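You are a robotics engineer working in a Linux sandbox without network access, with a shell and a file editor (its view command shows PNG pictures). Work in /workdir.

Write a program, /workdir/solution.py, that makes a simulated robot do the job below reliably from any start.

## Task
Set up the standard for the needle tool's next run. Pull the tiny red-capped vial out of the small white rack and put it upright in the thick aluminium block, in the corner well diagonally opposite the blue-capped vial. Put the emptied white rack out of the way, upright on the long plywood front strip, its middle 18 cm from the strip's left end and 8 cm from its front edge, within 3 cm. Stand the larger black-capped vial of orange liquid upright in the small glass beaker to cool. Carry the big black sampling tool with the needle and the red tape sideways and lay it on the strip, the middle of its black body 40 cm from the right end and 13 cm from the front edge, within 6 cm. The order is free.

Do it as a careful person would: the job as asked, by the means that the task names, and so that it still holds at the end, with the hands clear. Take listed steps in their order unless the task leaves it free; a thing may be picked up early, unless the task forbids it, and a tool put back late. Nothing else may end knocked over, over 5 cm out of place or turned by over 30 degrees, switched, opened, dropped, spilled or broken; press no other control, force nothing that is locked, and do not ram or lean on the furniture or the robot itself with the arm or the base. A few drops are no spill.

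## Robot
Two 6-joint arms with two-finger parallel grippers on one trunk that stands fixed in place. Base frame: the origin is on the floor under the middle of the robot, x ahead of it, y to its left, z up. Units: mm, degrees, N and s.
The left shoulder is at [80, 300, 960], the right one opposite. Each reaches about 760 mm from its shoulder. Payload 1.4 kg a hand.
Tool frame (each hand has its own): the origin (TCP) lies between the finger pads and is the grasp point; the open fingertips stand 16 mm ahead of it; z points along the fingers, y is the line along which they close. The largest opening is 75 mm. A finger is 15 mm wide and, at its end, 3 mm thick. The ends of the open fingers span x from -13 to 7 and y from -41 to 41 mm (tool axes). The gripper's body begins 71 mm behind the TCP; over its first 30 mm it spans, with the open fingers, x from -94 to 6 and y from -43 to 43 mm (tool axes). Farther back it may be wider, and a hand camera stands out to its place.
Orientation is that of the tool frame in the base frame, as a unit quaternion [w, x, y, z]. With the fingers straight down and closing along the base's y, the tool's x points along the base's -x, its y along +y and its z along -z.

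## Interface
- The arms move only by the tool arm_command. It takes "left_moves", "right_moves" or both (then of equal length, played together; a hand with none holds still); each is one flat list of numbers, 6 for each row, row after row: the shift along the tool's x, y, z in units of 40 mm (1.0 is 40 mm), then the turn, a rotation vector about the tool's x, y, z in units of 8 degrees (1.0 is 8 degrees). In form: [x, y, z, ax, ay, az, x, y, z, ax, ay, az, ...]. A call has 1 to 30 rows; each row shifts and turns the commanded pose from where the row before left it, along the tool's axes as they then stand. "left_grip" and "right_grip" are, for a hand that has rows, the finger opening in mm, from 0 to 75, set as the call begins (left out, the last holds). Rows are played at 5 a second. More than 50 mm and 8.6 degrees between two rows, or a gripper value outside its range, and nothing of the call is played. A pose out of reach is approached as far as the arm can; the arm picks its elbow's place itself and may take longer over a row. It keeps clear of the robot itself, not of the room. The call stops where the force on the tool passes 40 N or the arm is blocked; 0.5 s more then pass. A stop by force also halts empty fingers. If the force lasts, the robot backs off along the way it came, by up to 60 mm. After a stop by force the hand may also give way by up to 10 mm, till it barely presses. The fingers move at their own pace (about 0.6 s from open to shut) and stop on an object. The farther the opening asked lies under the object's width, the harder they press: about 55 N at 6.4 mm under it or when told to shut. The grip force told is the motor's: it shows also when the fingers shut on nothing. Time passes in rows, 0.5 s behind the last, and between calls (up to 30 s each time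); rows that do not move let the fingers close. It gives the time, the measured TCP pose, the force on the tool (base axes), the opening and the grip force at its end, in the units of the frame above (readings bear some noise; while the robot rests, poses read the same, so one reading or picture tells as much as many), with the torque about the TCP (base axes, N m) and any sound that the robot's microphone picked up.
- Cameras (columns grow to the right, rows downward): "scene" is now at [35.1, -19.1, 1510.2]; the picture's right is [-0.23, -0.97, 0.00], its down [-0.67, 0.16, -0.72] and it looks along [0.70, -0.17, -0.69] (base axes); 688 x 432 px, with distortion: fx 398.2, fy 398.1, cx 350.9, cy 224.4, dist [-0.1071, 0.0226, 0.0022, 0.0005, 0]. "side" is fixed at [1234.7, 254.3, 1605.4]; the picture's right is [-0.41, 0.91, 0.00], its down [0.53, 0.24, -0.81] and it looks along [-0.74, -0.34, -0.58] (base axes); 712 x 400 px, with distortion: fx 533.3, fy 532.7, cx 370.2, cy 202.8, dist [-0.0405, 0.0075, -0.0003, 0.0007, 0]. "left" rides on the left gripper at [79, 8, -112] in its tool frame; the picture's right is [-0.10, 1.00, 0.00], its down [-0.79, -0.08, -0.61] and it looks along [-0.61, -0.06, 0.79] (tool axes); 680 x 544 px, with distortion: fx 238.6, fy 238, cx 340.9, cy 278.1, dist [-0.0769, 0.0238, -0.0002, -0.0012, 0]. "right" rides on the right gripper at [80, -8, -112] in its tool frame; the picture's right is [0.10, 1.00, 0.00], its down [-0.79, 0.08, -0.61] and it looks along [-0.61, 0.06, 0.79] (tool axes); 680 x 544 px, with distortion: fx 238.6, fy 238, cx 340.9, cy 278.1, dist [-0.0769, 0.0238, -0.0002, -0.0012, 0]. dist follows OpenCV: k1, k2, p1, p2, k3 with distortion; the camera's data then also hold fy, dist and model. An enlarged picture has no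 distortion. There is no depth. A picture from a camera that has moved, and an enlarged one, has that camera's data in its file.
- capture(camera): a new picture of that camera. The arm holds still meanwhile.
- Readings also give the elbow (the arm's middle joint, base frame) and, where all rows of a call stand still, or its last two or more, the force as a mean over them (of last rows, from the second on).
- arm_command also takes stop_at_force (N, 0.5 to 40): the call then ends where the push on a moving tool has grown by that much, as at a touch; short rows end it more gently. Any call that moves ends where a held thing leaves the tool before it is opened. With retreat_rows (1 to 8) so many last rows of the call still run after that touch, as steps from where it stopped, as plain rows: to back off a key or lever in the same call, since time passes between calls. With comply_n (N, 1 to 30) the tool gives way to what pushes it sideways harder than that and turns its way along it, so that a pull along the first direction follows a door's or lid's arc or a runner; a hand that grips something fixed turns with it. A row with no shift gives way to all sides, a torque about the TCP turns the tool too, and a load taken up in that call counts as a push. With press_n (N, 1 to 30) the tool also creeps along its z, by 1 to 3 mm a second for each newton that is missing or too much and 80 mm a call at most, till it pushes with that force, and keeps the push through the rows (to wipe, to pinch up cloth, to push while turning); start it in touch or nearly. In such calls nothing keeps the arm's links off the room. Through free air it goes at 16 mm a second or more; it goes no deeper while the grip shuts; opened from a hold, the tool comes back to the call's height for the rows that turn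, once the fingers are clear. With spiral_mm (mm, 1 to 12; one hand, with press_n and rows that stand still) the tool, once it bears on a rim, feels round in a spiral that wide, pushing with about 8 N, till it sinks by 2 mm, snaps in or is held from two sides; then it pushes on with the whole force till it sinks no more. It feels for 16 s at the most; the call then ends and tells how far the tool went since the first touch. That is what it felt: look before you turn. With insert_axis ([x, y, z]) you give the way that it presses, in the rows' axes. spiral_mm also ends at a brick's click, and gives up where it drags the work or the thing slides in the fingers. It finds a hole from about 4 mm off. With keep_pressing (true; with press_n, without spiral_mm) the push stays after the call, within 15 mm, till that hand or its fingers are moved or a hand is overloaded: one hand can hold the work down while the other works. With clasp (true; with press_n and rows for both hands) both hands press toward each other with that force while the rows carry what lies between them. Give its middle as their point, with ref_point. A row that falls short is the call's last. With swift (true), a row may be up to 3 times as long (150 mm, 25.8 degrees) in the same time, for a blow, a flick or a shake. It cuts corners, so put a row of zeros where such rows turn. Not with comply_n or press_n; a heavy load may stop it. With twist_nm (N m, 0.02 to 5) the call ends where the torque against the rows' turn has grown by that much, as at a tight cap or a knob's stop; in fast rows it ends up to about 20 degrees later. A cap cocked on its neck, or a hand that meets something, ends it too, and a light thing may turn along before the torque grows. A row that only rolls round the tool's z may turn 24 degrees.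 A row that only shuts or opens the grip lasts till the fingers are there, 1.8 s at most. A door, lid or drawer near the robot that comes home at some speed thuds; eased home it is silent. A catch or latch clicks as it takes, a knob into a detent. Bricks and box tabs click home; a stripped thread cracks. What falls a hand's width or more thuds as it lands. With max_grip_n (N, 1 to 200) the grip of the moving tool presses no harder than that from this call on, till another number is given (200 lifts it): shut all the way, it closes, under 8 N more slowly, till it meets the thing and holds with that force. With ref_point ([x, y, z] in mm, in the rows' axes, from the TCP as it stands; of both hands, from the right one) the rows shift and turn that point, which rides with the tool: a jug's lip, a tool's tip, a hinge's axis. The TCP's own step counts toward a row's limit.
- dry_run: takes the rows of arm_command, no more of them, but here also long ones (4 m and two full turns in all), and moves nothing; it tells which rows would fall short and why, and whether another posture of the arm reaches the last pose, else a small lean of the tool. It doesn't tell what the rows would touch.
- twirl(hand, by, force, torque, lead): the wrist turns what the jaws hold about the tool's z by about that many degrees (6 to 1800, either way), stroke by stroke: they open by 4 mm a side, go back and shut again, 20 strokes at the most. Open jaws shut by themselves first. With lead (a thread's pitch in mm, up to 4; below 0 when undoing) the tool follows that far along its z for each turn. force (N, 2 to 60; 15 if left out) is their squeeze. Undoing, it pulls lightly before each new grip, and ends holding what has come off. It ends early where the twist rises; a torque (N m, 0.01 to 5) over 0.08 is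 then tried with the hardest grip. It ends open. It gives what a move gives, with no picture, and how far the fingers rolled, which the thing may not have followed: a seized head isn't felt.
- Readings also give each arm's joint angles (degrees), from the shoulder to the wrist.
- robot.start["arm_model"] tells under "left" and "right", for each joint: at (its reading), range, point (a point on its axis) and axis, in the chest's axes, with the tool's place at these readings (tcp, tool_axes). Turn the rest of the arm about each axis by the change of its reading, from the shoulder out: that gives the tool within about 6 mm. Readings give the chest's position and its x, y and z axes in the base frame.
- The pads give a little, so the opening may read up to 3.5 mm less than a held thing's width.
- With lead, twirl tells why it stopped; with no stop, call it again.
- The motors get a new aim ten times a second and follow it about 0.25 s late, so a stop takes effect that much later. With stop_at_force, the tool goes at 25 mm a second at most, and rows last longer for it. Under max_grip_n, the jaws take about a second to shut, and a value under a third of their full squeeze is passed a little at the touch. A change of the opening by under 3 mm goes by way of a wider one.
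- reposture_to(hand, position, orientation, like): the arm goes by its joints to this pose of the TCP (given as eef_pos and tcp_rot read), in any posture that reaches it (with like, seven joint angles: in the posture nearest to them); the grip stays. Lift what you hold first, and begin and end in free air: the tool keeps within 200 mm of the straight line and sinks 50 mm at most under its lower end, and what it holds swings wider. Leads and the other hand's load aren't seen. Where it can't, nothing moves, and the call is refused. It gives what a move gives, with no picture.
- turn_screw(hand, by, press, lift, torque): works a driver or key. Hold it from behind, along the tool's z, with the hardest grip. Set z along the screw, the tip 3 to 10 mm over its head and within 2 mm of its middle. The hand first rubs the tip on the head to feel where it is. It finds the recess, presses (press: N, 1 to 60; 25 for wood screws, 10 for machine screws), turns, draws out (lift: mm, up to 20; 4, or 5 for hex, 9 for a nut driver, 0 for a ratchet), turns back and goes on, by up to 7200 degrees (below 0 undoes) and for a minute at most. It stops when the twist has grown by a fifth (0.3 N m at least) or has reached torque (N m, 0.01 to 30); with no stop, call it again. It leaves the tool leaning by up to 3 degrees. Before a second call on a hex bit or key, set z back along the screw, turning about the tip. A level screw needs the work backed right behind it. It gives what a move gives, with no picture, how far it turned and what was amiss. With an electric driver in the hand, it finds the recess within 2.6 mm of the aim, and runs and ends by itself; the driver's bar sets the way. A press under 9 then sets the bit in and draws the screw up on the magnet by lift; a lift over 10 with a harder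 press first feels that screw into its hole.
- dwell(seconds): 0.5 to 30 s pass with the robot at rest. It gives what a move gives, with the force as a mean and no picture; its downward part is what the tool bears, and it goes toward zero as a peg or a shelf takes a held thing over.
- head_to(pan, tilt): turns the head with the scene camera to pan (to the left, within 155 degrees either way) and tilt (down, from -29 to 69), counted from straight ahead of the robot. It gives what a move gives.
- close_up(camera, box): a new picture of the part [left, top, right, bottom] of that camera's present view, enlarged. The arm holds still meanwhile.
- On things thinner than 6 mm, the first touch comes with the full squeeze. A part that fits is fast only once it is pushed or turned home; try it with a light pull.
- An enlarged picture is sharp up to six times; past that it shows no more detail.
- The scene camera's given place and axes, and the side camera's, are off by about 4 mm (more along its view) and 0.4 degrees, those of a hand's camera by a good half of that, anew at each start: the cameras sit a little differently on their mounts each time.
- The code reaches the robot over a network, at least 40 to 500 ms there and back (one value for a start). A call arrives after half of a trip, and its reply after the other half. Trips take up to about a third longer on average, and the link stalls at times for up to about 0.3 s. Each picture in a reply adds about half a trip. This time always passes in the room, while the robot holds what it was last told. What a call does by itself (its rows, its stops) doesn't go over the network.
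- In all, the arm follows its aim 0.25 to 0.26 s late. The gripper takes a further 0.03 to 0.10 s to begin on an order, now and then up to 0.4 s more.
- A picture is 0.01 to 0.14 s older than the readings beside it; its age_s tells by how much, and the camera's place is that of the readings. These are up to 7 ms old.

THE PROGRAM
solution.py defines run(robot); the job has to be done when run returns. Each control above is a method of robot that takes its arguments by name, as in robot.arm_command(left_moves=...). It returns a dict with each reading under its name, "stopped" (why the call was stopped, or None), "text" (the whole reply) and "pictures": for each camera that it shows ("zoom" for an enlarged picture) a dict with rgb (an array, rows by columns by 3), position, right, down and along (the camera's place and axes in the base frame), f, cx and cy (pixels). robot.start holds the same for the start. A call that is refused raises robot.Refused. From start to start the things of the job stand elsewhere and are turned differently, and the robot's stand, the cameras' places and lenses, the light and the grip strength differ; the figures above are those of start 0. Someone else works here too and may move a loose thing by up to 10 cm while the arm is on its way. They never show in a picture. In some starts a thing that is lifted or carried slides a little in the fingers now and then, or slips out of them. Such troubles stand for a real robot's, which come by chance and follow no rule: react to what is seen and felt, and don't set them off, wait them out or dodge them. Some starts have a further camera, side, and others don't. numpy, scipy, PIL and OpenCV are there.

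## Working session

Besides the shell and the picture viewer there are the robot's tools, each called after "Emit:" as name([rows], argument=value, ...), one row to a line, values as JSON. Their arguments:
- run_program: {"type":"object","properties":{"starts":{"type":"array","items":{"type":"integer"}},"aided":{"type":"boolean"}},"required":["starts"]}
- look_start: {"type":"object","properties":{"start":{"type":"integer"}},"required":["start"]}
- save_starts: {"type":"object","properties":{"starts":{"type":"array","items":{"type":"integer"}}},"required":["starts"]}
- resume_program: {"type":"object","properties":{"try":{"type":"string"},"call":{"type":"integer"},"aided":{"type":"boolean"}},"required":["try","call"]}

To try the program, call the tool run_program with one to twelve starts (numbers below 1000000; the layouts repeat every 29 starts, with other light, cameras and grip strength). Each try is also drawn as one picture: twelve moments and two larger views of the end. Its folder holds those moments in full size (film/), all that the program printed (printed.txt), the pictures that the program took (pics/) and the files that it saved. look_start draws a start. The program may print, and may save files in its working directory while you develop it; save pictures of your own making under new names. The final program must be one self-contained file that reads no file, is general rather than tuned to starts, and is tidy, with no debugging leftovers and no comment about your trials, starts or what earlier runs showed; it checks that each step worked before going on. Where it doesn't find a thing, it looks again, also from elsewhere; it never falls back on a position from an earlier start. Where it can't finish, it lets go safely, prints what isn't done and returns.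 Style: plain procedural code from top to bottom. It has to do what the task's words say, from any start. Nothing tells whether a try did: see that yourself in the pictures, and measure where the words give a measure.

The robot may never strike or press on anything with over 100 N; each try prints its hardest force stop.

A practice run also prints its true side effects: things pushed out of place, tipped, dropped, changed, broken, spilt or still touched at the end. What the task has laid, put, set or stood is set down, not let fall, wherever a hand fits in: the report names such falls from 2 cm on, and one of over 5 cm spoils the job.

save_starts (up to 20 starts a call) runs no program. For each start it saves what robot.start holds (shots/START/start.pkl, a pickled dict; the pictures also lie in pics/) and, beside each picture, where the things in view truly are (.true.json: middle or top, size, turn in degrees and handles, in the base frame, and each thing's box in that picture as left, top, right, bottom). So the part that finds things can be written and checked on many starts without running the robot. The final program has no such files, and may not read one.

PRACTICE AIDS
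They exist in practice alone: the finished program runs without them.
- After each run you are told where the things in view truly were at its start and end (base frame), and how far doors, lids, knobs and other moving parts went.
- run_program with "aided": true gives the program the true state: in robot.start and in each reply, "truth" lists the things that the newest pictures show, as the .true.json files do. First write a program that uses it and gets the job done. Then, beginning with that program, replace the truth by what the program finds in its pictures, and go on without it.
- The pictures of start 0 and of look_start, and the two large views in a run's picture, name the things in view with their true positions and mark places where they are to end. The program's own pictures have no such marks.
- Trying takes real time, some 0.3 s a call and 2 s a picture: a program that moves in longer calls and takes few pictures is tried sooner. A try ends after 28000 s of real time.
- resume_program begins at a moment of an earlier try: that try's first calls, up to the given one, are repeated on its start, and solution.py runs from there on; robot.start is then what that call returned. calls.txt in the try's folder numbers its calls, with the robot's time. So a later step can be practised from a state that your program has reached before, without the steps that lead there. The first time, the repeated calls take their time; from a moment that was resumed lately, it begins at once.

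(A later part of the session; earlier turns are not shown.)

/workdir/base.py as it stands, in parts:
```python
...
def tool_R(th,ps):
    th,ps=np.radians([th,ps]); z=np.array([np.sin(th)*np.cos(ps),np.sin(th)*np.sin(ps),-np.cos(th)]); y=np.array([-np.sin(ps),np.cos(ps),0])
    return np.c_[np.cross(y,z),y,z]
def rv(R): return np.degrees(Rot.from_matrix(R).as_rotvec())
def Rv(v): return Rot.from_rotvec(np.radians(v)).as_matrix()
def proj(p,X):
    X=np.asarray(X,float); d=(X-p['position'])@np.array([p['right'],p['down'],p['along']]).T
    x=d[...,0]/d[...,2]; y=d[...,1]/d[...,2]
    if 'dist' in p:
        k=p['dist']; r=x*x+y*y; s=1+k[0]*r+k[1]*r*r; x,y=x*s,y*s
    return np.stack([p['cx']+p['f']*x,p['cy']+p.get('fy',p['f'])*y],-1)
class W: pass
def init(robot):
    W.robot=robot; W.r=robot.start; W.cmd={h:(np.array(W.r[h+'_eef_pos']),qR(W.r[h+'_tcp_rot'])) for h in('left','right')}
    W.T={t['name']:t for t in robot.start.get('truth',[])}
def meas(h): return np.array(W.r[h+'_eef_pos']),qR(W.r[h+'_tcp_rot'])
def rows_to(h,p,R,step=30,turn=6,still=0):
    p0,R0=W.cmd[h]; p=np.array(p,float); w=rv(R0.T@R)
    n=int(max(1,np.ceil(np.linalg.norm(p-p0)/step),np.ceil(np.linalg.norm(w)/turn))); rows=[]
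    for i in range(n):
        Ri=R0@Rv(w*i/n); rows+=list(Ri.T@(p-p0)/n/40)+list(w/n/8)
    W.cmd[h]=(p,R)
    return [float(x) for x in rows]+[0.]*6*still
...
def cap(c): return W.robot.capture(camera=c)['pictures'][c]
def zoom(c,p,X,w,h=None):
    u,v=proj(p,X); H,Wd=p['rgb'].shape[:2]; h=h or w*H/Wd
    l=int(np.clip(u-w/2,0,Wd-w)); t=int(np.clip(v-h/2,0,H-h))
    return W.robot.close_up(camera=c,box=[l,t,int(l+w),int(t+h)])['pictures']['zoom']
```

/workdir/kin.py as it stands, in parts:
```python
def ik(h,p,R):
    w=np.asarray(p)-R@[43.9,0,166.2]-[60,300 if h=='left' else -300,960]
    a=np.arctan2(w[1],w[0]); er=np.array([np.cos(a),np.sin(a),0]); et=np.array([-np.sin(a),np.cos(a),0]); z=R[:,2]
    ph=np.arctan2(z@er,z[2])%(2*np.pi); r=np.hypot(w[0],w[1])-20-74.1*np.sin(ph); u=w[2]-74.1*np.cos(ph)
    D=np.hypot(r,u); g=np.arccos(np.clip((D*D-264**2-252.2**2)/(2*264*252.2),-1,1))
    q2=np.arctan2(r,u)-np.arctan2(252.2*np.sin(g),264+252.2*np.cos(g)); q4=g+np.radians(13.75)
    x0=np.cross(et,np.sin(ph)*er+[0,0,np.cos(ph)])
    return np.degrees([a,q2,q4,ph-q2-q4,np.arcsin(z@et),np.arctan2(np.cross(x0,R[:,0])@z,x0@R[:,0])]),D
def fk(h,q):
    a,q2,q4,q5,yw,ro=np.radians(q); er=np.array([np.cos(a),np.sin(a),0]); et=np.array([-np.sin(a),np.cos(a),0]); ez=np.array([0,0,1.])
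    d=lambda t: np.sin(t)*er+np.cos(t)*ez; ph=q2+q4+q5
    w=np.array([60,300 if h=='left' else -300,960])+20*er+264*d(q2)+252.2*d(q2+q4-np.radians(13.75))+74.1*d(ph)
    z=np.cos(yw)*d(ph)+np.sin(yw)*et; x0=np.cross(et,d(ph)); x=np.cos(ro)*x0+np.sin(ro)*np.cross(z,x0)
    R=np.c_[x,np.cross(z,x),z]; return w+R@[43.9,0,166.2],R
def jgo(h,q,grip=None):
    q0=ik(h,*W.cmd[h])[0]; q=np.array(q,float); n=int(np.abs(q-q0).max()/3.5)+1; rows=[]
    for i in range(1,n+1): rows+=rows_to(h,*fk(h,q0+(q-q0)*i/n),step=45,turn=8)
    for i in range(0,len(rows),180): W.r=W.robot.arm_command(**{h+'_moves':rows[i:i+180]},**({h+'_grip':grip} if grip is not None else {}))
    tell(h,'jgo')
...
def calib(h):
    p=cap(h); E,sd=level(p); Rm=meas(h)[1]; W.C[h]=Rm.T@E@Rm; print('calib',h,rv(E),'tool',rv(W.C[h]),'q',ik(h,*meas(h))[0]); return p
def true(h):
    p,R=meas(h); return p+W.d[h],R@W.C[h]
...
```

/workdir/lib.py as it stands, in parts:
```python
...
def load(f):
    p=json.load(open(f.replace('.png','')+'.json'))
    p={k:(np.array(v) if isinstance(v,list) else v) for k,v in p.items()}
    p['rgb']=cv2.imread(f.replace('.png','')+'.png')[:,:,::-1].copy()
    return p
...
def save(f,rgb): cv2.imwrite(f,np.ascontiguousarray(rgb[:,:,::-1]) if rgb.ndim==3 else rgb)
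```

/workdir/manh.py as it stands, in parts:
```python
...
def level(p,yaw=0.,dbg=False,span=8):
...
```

```bash
cd /workdir; for s in 5 11; do tail -n +11 runs/006_start$s/printed.txt | head -19 | sed 's/ q \[.*\] *\(.*\)/ \1/' | cut -c1-200; done; ls runs/006_start5/pics | grep png | tr '\n' ' '
```

```text
calib right [-0.9  0.   1.6] tool [-0.3  0.7 -1.7] 
goto D454 res [2.3 1.6 0. ] t17.7 r at [ 432.3 -118.4 1060. ] err [2.3 1.6 0. ] rot [ 0.3 -0.1 -0.4] F [-0.1, -1.0, 0.2] T [0.03, 0.06, 0.05] op 74.9 0.0 
calib right [-2.5  0.3  1.1] tool [ 1.  -0.8 -2.4] 
goto D456 res [ 1.2 -0.  -0.2] t24.1 r at [ 578.5 -222.2 1026.2] err [3.8 1.5 1.9] rot [-0.1 -0.6 -0.1] F [-1.5, 0.7, -0.7] T [0.0, -0.04, 0.02] op 50.0 0.1 
calib right [-2.   0.3  2.4] tool [-0.2  0.3 -3.1] 
goto D456 res [-1.2 -0.2 -3. ] t29.8 r at [ 606.1 -222.4  983.4] err [ 1.5  1.9 -0.5] rot [ 0.1 -0.3 -0.8] F [-5.2, -0.1, -2.2] T [0.04, -0.09, -0.04] op 50.0 0.1 
calib right [-2.2  0.4  2.3] tool [-0.   0.3 -3.2] 
goto D441 res [4.9 0.5 4.5] t35.3 r at [ 612.2 -221.7  960.9] err [26.   3.3 27.1] rot [ 0.3 -7.4 -0.9] F [4.4, 1.4, 2.1] T [-0.17, -0.06, 0.04] op 50.0 0.0 
calib right [-2.3  0.2  2. ] tool [ 0.1  0.1 -3.1] 
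 t39.0 r at [ 610.7 -223.8  959.8] err [24.5  1.2 26. ] rot [ 0.1 -6.9 -0.8] F [-1.4, -0.3, 1.3] T [-0.13, -0.28, 0.08] op 25.8 55.3 
 t40.4 r at [ 604.8 -224.   960.4] err [18.6  1.  14.6] rot [ 0.2 -5.3 -1.3] F [-1.4, -1.1, -1.8] T [-0.05, -0.42, -0.04] op 25.7 55.2 
 t41.8 r at [ 596.8 -224.7  960.9] err [10.6  0.3  3.1] rot [ 0.  -2.7 -1.7] F [-6.5, -1.7, -4.4] T [0.04, -0.54, -0.05] op 25.8 55.1 
 t43.2 r at [ 590.1 -224.8  961.8] err [ 3.9  0.2 -8. ] rot [ 0.1 -0.2 -1.9] F [-5.1, -0.2, -4.6] T [0.08, -0.52, -0.11] op 25.7 54.5 
 t44.6 r at [ 586.4 -225.2  962.9] err [  0.2  -0.2 -18.9] rot [ 0.1  1.6 -1.7] F [-6.4, -1.9, -8.2] T [0.13, -0.54, -0.12] op 25.8 54.7 
 t46.0 r at [ 579.1 -226.5  965.7] err [ -7.1  -1.5 -28.1] rot [-0.6  3.9 -1.6] F [-7.8, -1.4, -9.3] T [-0.04, -0.51, -0.13] op 25.7 55.0 
 t47.4 r at [ 577.6 -227.1  971.8] err [ -8.6  -2.1 -34. ] rot [-1.   5.  -1.3] F [-6.9, -2.1, -10.8] T [-0.08, -0.55, -0.07] op 25.8 54.4 
[{'name': 'needle sampling tool', 'centre': [493.0, -218.0, 954.0], 'size': [236.0, 390.0, 83.0], 'yaw': -4.0, 'tilt': 3, 'foot_top_z': [903.0, 1005.0]}]
 t49.5 r at [ 579.6 -250.9  968.7] err [ -6.6   4.1 -37.1] rot [-0.   5.6 -1. ] F [6.4, 1.6, -4.6] T [0.03, -0.29, -0.14] op 25.8 55.4 
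 t51.1 r at [ 579.4 -280.6  966.4] err [ -6.8   4.4 -39.4] rot [ 0.5  5.8 -1.1] F [7.3, 1.5, -3.9] T [0.04, -0.25, -0.12] op 25.8 55.1 
calib right [ 0.6  2.7 -2.2] tool [-0.9  1.3  3.2] 
goto D457 res [ 4.9  3.  -1. ] t16.3 r at [ 434.9 -117.  1059. ] err [ 4.9  3.  -1. ] rot [ 0.4 -0.5 -0.9] F [-4.7, -4.9, -4.6] T [0.08, 0.03, 0.03] op 75.0 0.1 
calib right [-1.  -0.  -2.1] tool [ 2.1 -0.3  1. ] 
goto D405 res [-0.6  0.1  0.3] t21.1 r at [ 490.3 -206.9 1026.7] err [ 4.3  4.  -3. ] rot [-0.2  0.1 -1.4] F [7.2, 3.2, 2.6] T [-0.01, 0.06, -0.06] op 50.0 0.1 
calib right [ 0.1  1.2 -2.2] tool [1.7 1.1 1.4] 
goto D397 res [-0.9 -0.4  0.6] t25.9 r at [ 520.  -207.4  987. ] err [ 5.   3.  -3.7] rot [ 0.1 -0.1 -1.2] F [0.5, 1.0, -1.7] T [0.03, -0.07, -0.06] op 50.0 0.0 
calib right [ 0.   1.  -2.3] tool [1.8 1.  1.4] 
goto D380 res [10.2  3.  11.3] t31.0 r at [ 531.1 -204.   967.7] err [55.3 15.4 68.3] rot [  4.8 -17.4  -3.6] F [-2.1, 0.0, 9.9] T [0.26, -0.16, -0.08] op 50.0 0.3 
calib right [ 0.1  0.1 -2.7] tool [ 2.  -0.   1.9] 
 t33.6 r at [ 530.6 -207.3  968.6] err [54.8 12.1 69.2] rot [  3.9 -17.3  -3.8] F [-2.4, -0.5, 11.7] T [0.04, -0.02, -0.22] op 26.0 53.1 
 t35.0 r at [ 530.6 -207.6  969.2] err [54.8 11.8 57.8] rot [  3.7 -16.8  -3.7] F [-2.1, -0.7, 5.8] T [0.07, -0.46, -0.11] op 26.0 53.1 
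 t36.4 r at [ 525.6 -207.4  970.1] err [49.8 12.  46.7] rot [  3.5 -14.9  -3.2] F [-2.2, -1.4, 4.0] T [0.05, -0.61, 0.0] op 25.8 52.2 
 t37.7 r at [ 518.7 -207.6  971.1] err [42.9 11.8 35.7] rot [  3.7 -12.7  -3.1] F [-2.3, -1.2, 1.3] T [0.19, -0.69, 0.0] op 25.8 51.5 
 t39.1 r at [ 513.  -206.7  971.9] err [37.2 12.7 24.5] rot [  4.  -10.6  -3.2] F [-1.6, -1.8, -1.3] T [0.34, -0.74, -0.01] op 25.8 52.1 
 t40.4 r at [ 505.7 -205.8  976.1] err [29.9 13.6 16.7] rot [ 4.5 -8.3 -3.5] F [-2.5, -0.8, -2.7] T [0.48, -0.79, -0.08] op 25.8 53.0 
 t41.8 r at [ 499.4 -204.5  980. ] err [23.6 14.9  8.6] rot [ 5.  -6.5 -3.5] F [-2.7, -2.5, -4.5] T [0.71, -0.7, -0.09] op 25.8 52.1 
[{'name': 'needle sampling tool', 'centre': [566.0, -232.0, 951.0], 'size': [236.0, 390.0, 83.0], 'yaw': 162.0, 'tilt': 4, 'foot_top_z': [902.0, 1000.0]}]
 t43.6 r at [ 499.3 -223.3  981.4] err [23.5 26.1 10. ] rot [ 5.1 -5.9 -0.7] F [4.8, 3.8, 1.2] T [0.37, -0.59, 0.07] op 25.8 52.5 
 t45.4 r at [ 499.1 -253.6  981.8] err [23.3 25.8 10.4] rot [ 5.  -5.7  0.2] F [4.2, 3.6, 2.1] T [0.33, -0.53, 0.08] op 25.8 52.2 
000_left.png 000_right.png 000_scene.png 000_side.png 003_right.png 006_right.png 007_zoom.png 008_zoom.png 010_right.png 011_zoom.png 012_zoom.png 015_right.png 016_zoom.png 017_zoom.png 019_right.png 020_zoom.png 022_zoom.png 029_right.png 030_zoom.png 037_right.png 038_zoom.png 045_right.png 046_zoom.png 047_side.png 048_zoom.png 058_zoom.png 059_zoom.png 060_side.png 065_side.png 
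```

```bash
cd /workdir; P=runs/006_start5/pics; Q=runs/006_start11/pics; ls $Q | grep png | tr '\n' ' '; python3 - <<'E'
import cv2,glob,numpy as np
def f(p,rot=True):
    i=cv2.imread(p); 
    if rot: i=i[::-1,::-1].copy()
    cv2.putText(i,p[5:],(3,12),0,0.4,(0,255,255),1)
    o=np.zeros((545,660,3),np.uint8); i=i[:545,:660]; o[:i.shape[0],:i.shape[1]]=i; return o
P='runs/006_start5/pics/';Q='runs/006_start11/pics/'
q=sorted(glob.glob(Q+'*zoom.png'))
L=[f(P+'008_zoom.png'),f(P+'017_zoom.png'),f(P+'038_zoom.png'),f(P+'048_zoom.png',0),f(q[1]),f(q[5]),f(q[7]),f(q[9]),f(q[11],0)]
cv2.imwrite('/tmp/a.png',np.vstack([np.hstack(L[i:i+3]) for i in (0,3,6)]))
E
```

```text
000_left.png 000_right.png 000_scene.png 000_side.png 003_right.png 006_right.png 007_zoom.png 008_zoom.png 010_right.png 011_zoom.png 012_zoom.png 015_right.png 016_zoom.png 017_zoom.png 019_right.png 020_zoom.png 021_zoom.png 027_right.png 028_zoom.png 035_right.png 036_zoom.png 043_right.png 044_zoom.png 045_side.png 046_zoom.png 056_zoom.png 057_zoom.png 058_side.png 063_side.png 
```

View /tmp/a.png

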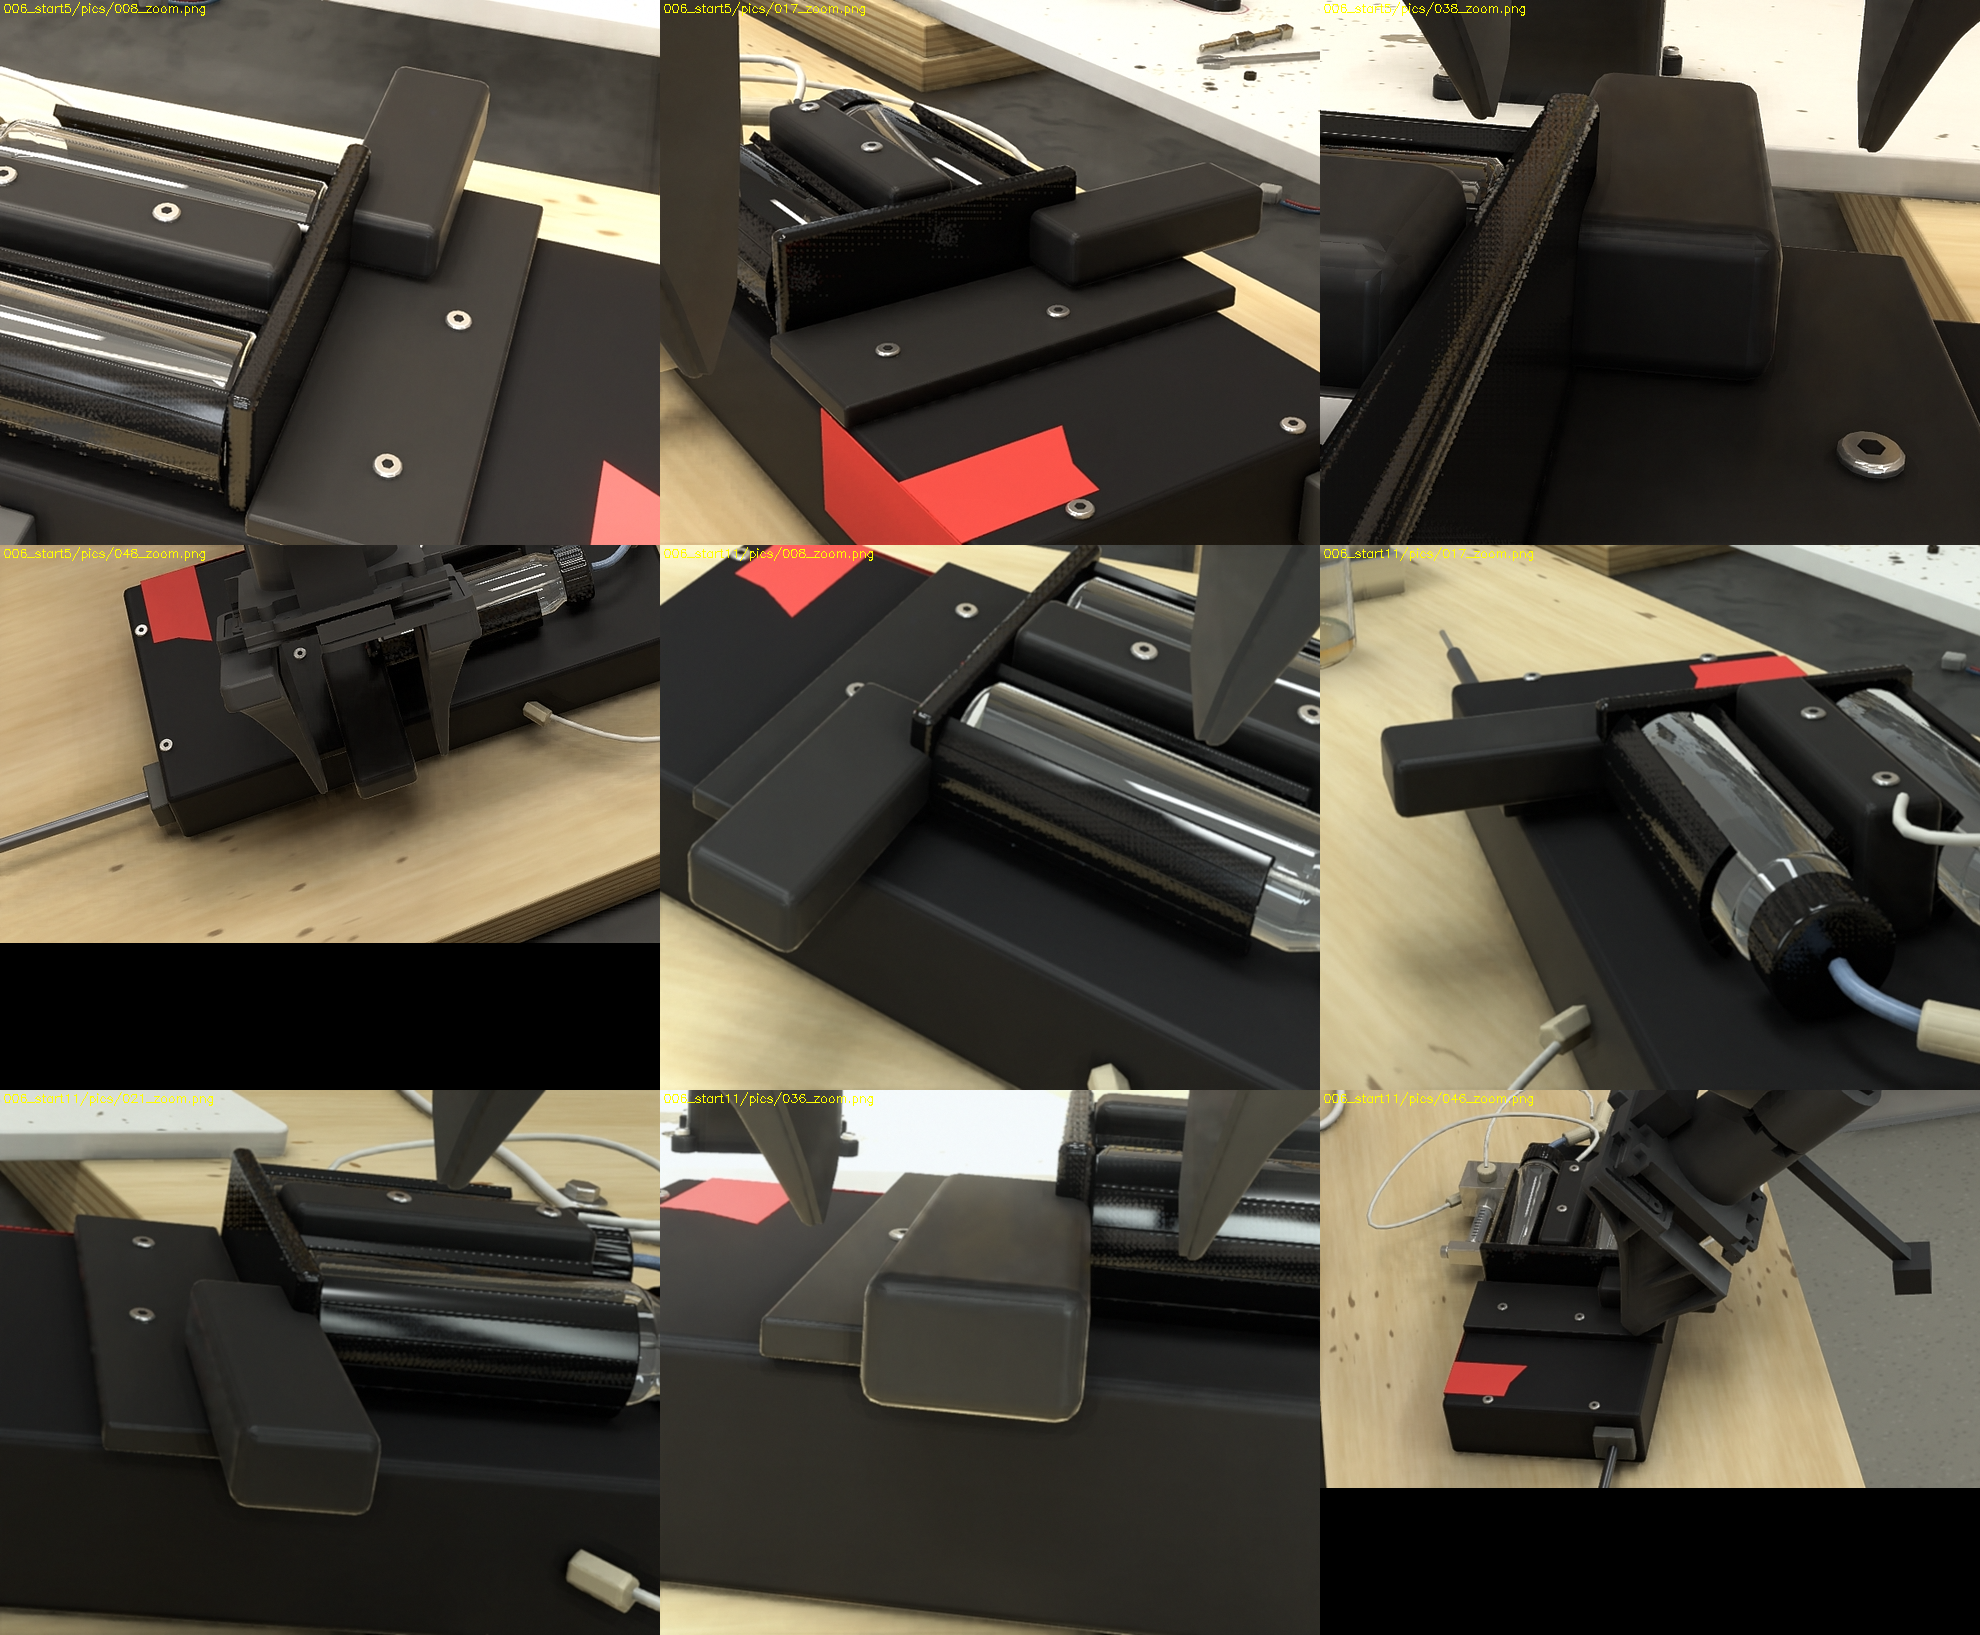

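```bash
cd /workdir; cat > toolba.py <<'E'
from lib import *
from base import rv,Rv
from manh import level
from scipy.optimize import least_squares
P='runs/006_start5/pics/';Q='runs/006_start11/pics/';S='runs/003_start0/pics/'
pose={P:(-2,[540.5,-158,0]),Q:(162,[571.5,-288.5,0]),S:(8.4,[661,-144.5,0])}
V=[(P,'008','006_right',(0,0),dict(A=(458,319),B=(388,465),H1=(166,211),H2=(4,175),T1=(604,461))),
(P,'017','015_right',(660,0),dict(A=(1058,311),B=(888,350),H1=(871,146),H2=(809,106),S1=(1293,424),S2=(1080,508),T1=(1062,426),T2=(1071,463),T3=(1098,489),T4=(899,483))),
(Q,'008','006_right',(660,545),dict(B=(966,609),H1=(1143,650),H2=(1310,713),T1=(793,617),T2=(766,586),T3=(735,574))),
(Q,'017','015_right',(1320,545),dict(H1=(1813,713),H2=(1885,778),S1=(1531,677),S2=(1708,657),T3=(1689,664))),
(Q,'021','019_right',(0,1090),dict(B=(143,1241),A=(142,1314),H1=(398,1197),H2=(547,1212))),
(S,'001',None,None,dict(S1=(595,172),S2=(657,251),S3=(93,269),A=(483,222),B=(517,289),H1=(367,232),H2=(280,254),T1=(581,248),T3=(641,244),T4=(620,306))),
(S,'002',None,None,dict(S1=(236,302),S2=(301,216),S3=(705,440),A=(385,290),B=(440,226),H1=(525,241),H2=(606,257),T1=(337,252),T3=(300,231)))]
X0=dict(S1=[40,-150,944],S2=[-20,-150,944],S3=[60,81,944],A=[20,-85,950],B=[-26,-80,950],H1=[0,-22,978],H2=[0,16,978],T1=[-4,-122,942],T2=[-12,-134,942],T3=[-12,-146,942],T4=[-42,-122,942])
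names=list(X0); C=[]
for d,z,f,o,obs in V:
    p=load(d+z+'_zoom'); E=level(load(d+f))[0] if f else np.eye(3); yaw,org=pose[d]; Rz=Rv([0,0,yaw])
    for k in('right','down','along'): p[k]=Rz.T@E@p[k]
    p['position']=Rz.T@(p['position']-org); H,W=p['rgb'].shape[:2]
    uv={k:(np.array([W-1-(v[0]-o[0]),H-1-(v[1]-o[1])]) if f else np.array(v)/1.3) for k,v in obs.items()}
    C.append((p,uv,f))
def cams(x):
    out=[]
    for i,(p,uv,f) in enumerate(C):
        q=dict(p); a=x[33+6*i:39+6*i]; q['position']=p['position']+a[:3]
        for k in('right','down','along'): q[k]=Rv(a[3:])@p[k]
        out.append(q)
    return out
def res(x):
    X=dict(zip(names,x[:33].reshape(-1,3))); r=[]
    for i,(q,(p,uv,f)) in enumerate(zip(cams(x),C)):
        for k in uv: r+=list(proj(q,X[k])-uv[k])
        a=x[33+6*i:39+6*i]; r+=list(a[:3]/4)+list(a[3:]/0.4)
    r+=[X['H1'][0]*5,X['H2'][0]*5,(X['H1'][1]+22)*5,(X['T1'][2]-941)*5]
    return r
s=least_squares(res,np.r_[np.array([X0[k] for k in names],float).ravel(),np.zeros(42)],loss='soft_l1')
if __name__=='__main__':
    print(dict(zip(names,s.x[:33].reshape(-1,3).round(1).tolist()))); print(s.x[33:].reshape(-1,6), np.abs(s.fun).max())
    import sys
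    boxes=eval(open('/tmp/boxes.txt').read())
    T=[]
    for q,(p,uv,f) in zip(cams(s.x),C):
        im=q['rgb'].copy(); im=(255*(im/255.)**0.6).astype(np.uint8)
        for b in boxes:
            for i in range(8):
                for j in (1,2,4):
                    if not i&j:
                        c=lambda i:[b[i&1],b[2+(i>>1&1)],b[4+(i>>2)]]
                        a,e=proj(q,[c(i),c(i|j)]); cv2.line(im,tuple(a.round().astype(int)),tuple(e.round().astype(int)),(0,255,0),1)
        if f: im=im[::-1,::-1]
        o=np.zeros((545,680,3),np.uint8); im=im[:545,:680]; o[:im.shape[0],:im.shape[1]]=im; T.append(o)
    save('/tmp/a.png',np.vstack([np.hstack([T[0],T[1],T[5]]),np.hstack([T[2],T[4],T[6]])]))
E
echo "[(-43,67,-156,87,907,941),(28,94,-75,-50,947,963),(-42,66,-97,-58,941,947),(-43,43,-56,-52,943,972),(-9,9,-50,27,945,975)]" > /tmp/boxes.txt; python3 toolba.py
```

```text
{'S1': [39.7, -149.6, 941.9], 'S2': [-21.0, -149.6, 941.9], 'S3': [59.4, 81.8, 941.9], 'A': [19.2, -84.4, 948.0], 'B': [-27.2, -79.5, 948.0], 'H1': [-0.0, -22.0, 976.2], 'H2': [0.0, 16.2, 976.1], 'T1': [-5.1, -120.8, 941.0], 'T2': [-12.6, -134.8, 941.7], 'T3': [-13.1, -145.7, 941.4], 'T4': [-46.4, -119.2, 940.0]}
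[[ 0.2 -2.8 -4.7 -0.   0.1 -0.2]
 [ 1.1 -1.4 -4.2 -0.1  0.2 -0.2]
 [ 4.8 -2.9 -1.3 -0.1 -0.4  0.1]
 [ 4.   0.  -4.4  0.1 -0.3  0.3]
 [ 2.1 -3.5 -7.6  0.1 -0.2  0.4]
 [-0.6  0.3 -1.3  0.2  0.   0. ]
 [ 1.1  0.2 -0.4 -0.1  0.  -0. ]] 2.2154721053172466
```

View /tmp/a.png

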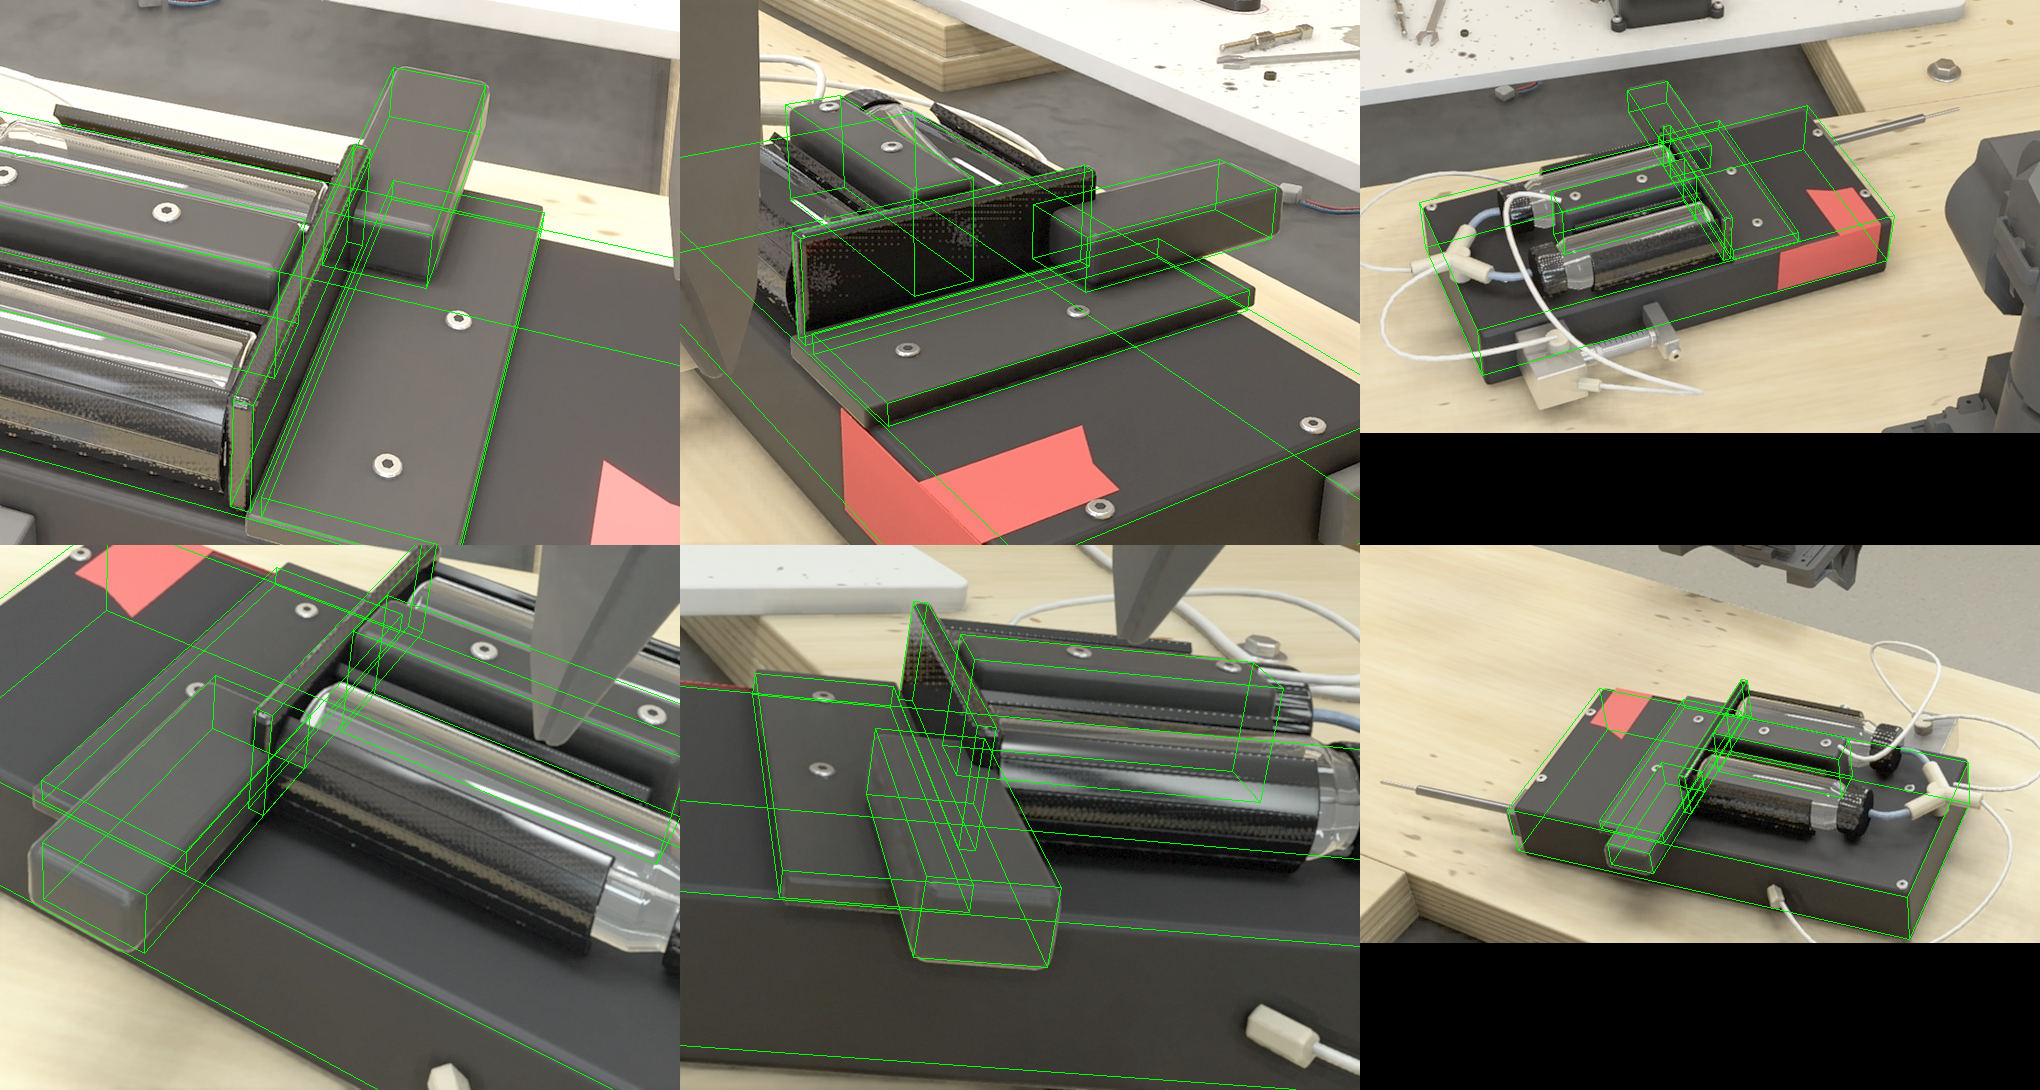

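```bash
cd /workdir; cat > vis0.py <<'E'
from scipy.optimize import least_squares
SCREWS=np.array([[39.7,-149.6,941.9],[-21,-149.6,941.9],[59.4,81.8,941.9],[19.2,-84.4,948],[-27.2,-79.5,948],[0,-22,976.1],[0,16.2,976.1]])
def screws(p,dist):
    g=p['rgb'].min(2); d=6.0*p['f']/dist; out=[]
    k=cv2.getStructuringElement(cv2.MORPH_ELLIPSE,(int(d*1.6)|1,)*2)
    bg=cv2.morphologyEx(cv2.GaussianBlur(g,(0,0),0.8),cv2.MORPH_OPEN,k)
    m=((g.astype(int)-bg>45)&(bg<110)).astype(np.uint8)
    m=cv2.morphologyEx(m,cv2.MORPH_CLOSE,np.ones((3,3),np.uint8))
    for c in cv2.findContours(m,cv2.RETR_EXTERNAL,cv2.CHAIN_APPROX_NONE)[0]:
        h=cv2.convexHull(c); (u,v),(a,b),_=cv2.minAreaRect(h); a,b=max(a,b)+1,min(a,b)+1
        if 0.5*d<a<1.8*d and b>0.22*a:
            M=cv2.moments(h)
            if M['m00']>0: out.append([M['m10']/M['m00'],M['m01']/M['m00']])
    return np.array(out).reshape(-1,2)
def fixed(p,h):
    q=dict(p); m,Rm=meas(h); E=Rm@W.C[h]@Rm.T
    for k in('right','down','along'): q[k]=E@p[k]
    q['position']=m+E@(p['position']-m); return q
def shift_fit(q,X,uv,span=14):
    g=np.arange(-span,span+.1,1.5); G=np.stack(np.meshgrid(g,g,g),-1).reshape(-1,3)
    P=proj(q,X[None]-G[:,None]); d=np.linalg.norm(P[:,:,None]-uv,axis=3).min(2); s=q['f']/200*1.5
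    t=G[(1/(1+(d/s)**2)).sum(1).argmax()]
    for _ in range(2):
        D=np.linalg.norm(proj(q,X-t)[:,None]-uv,axis=2); ok=D.min(1)<2*s; j=D.argmin(1)
        r=least_squares(lambda t:(proj(q,X[ok]-t)-uv[j[ok]]).ravel(),t); t=r.x
    return t,ok.sum(),np.abs(r.fun).max()
KJ=np.array([80,80,80,10,10,10.])
def jac(h,q):
    p,R=fk(h,q); J=np.zeros((6,6))
    for i in range(6):
        p2,R2=fk(h,q+np.eye(6)[i]*0.01); J[:3,i]=(p2-p)/1000/np.radians(0.01); J[3:,i]=rv(R2@R.T)/0.01
    return J
W.log=[]; W.o={'left':np.zeros(6),'right':np.zeros(6)}
def qm(h): return ik(h,*meas(h))[0]
def jcmd(h,q,rate=1.5,grip=None,still=0,**kw):
    q0=ik(h,*W.cmd[h])[0]; n=int(np.abs(q-q0).max()/rate)+1; rows=[]
    for i in range(1,n+1): rows+=rows_to(h,*fk(h,q0+(q-q0)*i/n),step=45,turn=8)
    rows+=[0.]*6*still
    if grip is not None: kw[h+'_grip']=grip
    for i in range(0,len(rows),180): W.r=W.robot.arm_command(**{h+'_moves':rows[i:i+180]},**kw)
    W.log.append((h,q.copy(),qm(h),{k:v for k,v in W.r.items() if k!='pictures'})); pickle.dump(W.log,open('log.pkl','wb'))
def toq(h,p,R):
    q,D=ik(h,np.array(p,float)-W.d[h],R@W.C[h].T)
    if D>513: print('OUT OF REACH',D); raise SystemExit
    return q
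def reach(h,p,R,it=3,tol=1.0,lim=None,ff=np.zeros(6),**kw):
    q=toq(h,p,R); o=W.o[h]
    jcmd(h,q+o+ff,**kw)
    for i in range(it):
        if np.linalg.norm(true(h)[0]-p)<tol: break
        o=o+q-qm(h); L=np.array([.8,1.5,1.5,2.5,2,2]) if lim is None else lim; o=np.clip(o,-L,L); jcmd(h,q+o+ff)
    W.o[h]=o
    t,Rt=true(h); print('reach t%.0f D%.0f'%(W.r['clock'],ik(h,*meas(h))[1]),t,'res',t-p,rv(Rt@R.T),'o',o,'F',W.r[h+'_wrist_force'],W.r[h+'_wrist_torque'],W.r[h+'_opening'],W.r['stopped'] or '')
def tru(n): return [(t['centre'],t['yaw'],t['tilt'],t['foot_top_z']) for t in W.r['truth'] if n in t['name']]
E
cat > e3.py <<'E'
def run(robot):
    init(robot); h='right'; T=W.T
    q=ik(h,*meas(h))[0]; jgo(h,[q[0],-20,110,45,0,0])
    t=T['needle sampling tool']; yaw=t['yaw']; Rz=Rv([0,0,yaw]); o=np.array(t['centre'])*[1,1,0]+Rz@[10.2,56.6,0]
    L=lambda u,v,z: o+Rz@[u,v,z]
    far=abs(yaw)<90; ps=yaw if far else (yaw%360)-180
    def look():
        p=calib(h); z=zoom(h,fixed(p,h),L(10,-60,955),260); q=fixed(z,h)
        d,n,e=shift_fit(q,o+SCREWS@Rz.T,screws(z,np.linalg.norm(q['position']-L(0,-60,950)))); print('shift',d,n,e)
        if n>=3: W.d[h]=d
    calib(h)
    if not far:
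        R=tool_R(45,ps); g=L(58,-63,950)-R@[6,0,16]; side=R[:,2]*0
        reach(h,g+[-30,0,70],R,grip=45,it=0); look(); reach(h,g+[0,0,30],R); look()
    else:
        R=tool_R(33,ps)@Rv([0,0,90]); 
        c=L(9,-22,975); up=R[:,1]*np.sign(R[2,1]); g=c+R[:,2]*3.5-up*26-R@[0,0,16]
        reach(h,g-R[:,2]*70,R,grip=64,it=0); look(); reach(h,g-R[:,2]*30,R); look()
    reach(h,g,R,rate=0.7); s=cap('side'); zoom('side',s,g,150); p=cap(h); zoom(h,fixed(p,h),g,200); print(tru('needle'))
    jcmd(h,ik(h,*W.cmd[h])[0],grip=0,still=5); print('grip',W.r[h+'_opening'],W.r[h+'_grip_force'],true(h)[0],tru('needle'))
    def FF(w,dz):
        q=toq(h,g+[0,0,dz],R); F=np.array([0,0,w]); return np.degrees(jac(h,q).T@np.r_[F,np.cross((L(10,-28,930)-g)/1000,F)]/KJ)
    for w,dz in[(2,0),(4,2),(6,5),(7,15)]:
        reach(h,g+[0,0,dz],R,it=0,ff=FF(w,dz),rate=0.7); print(w,tru('needle'))
    reach(h,g+[0,0,40],R,it=4,ff=FF(7,40),lim=np.array([2,5,5,10,6,6])); print(tru('needle'),'off',ik(h,*W.cmd[h])[0]-qm(h),'ff',FF(7,40)); calib(h); zoom('side',s,g,250)
    W.r=robot.dwell(seconds=3); print(W.r[h+'_wrist_force'],W.r[h+'_wrist_torque'],tru('needle'))
    reach(h,g+[0,-100,40],R,it=0,ff=FF(7,40)); print(tru('needle'))
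    g=g+[0,-100,0]; o=o+[0,-100,0]
    reach(h,g+[0,0,5],R,it=0,ff=FF(7,5),rate=0.7); print(tru('needle')); W.o[h]*=0
    reach(h,g,R,it=0,rate=0.7); print(tru('needle')); jcmd(h,ik(h,*W.cmd[h])[0],grip=64 if far else 45,still=4)
    reach(h,g-R[:,2]*40+[0,0,10],R,it=0); print('.\n'*1000)
E
cat base.py manh.py kin.py vis0.py e3.py > solution.py
```

```text
(no output)
```

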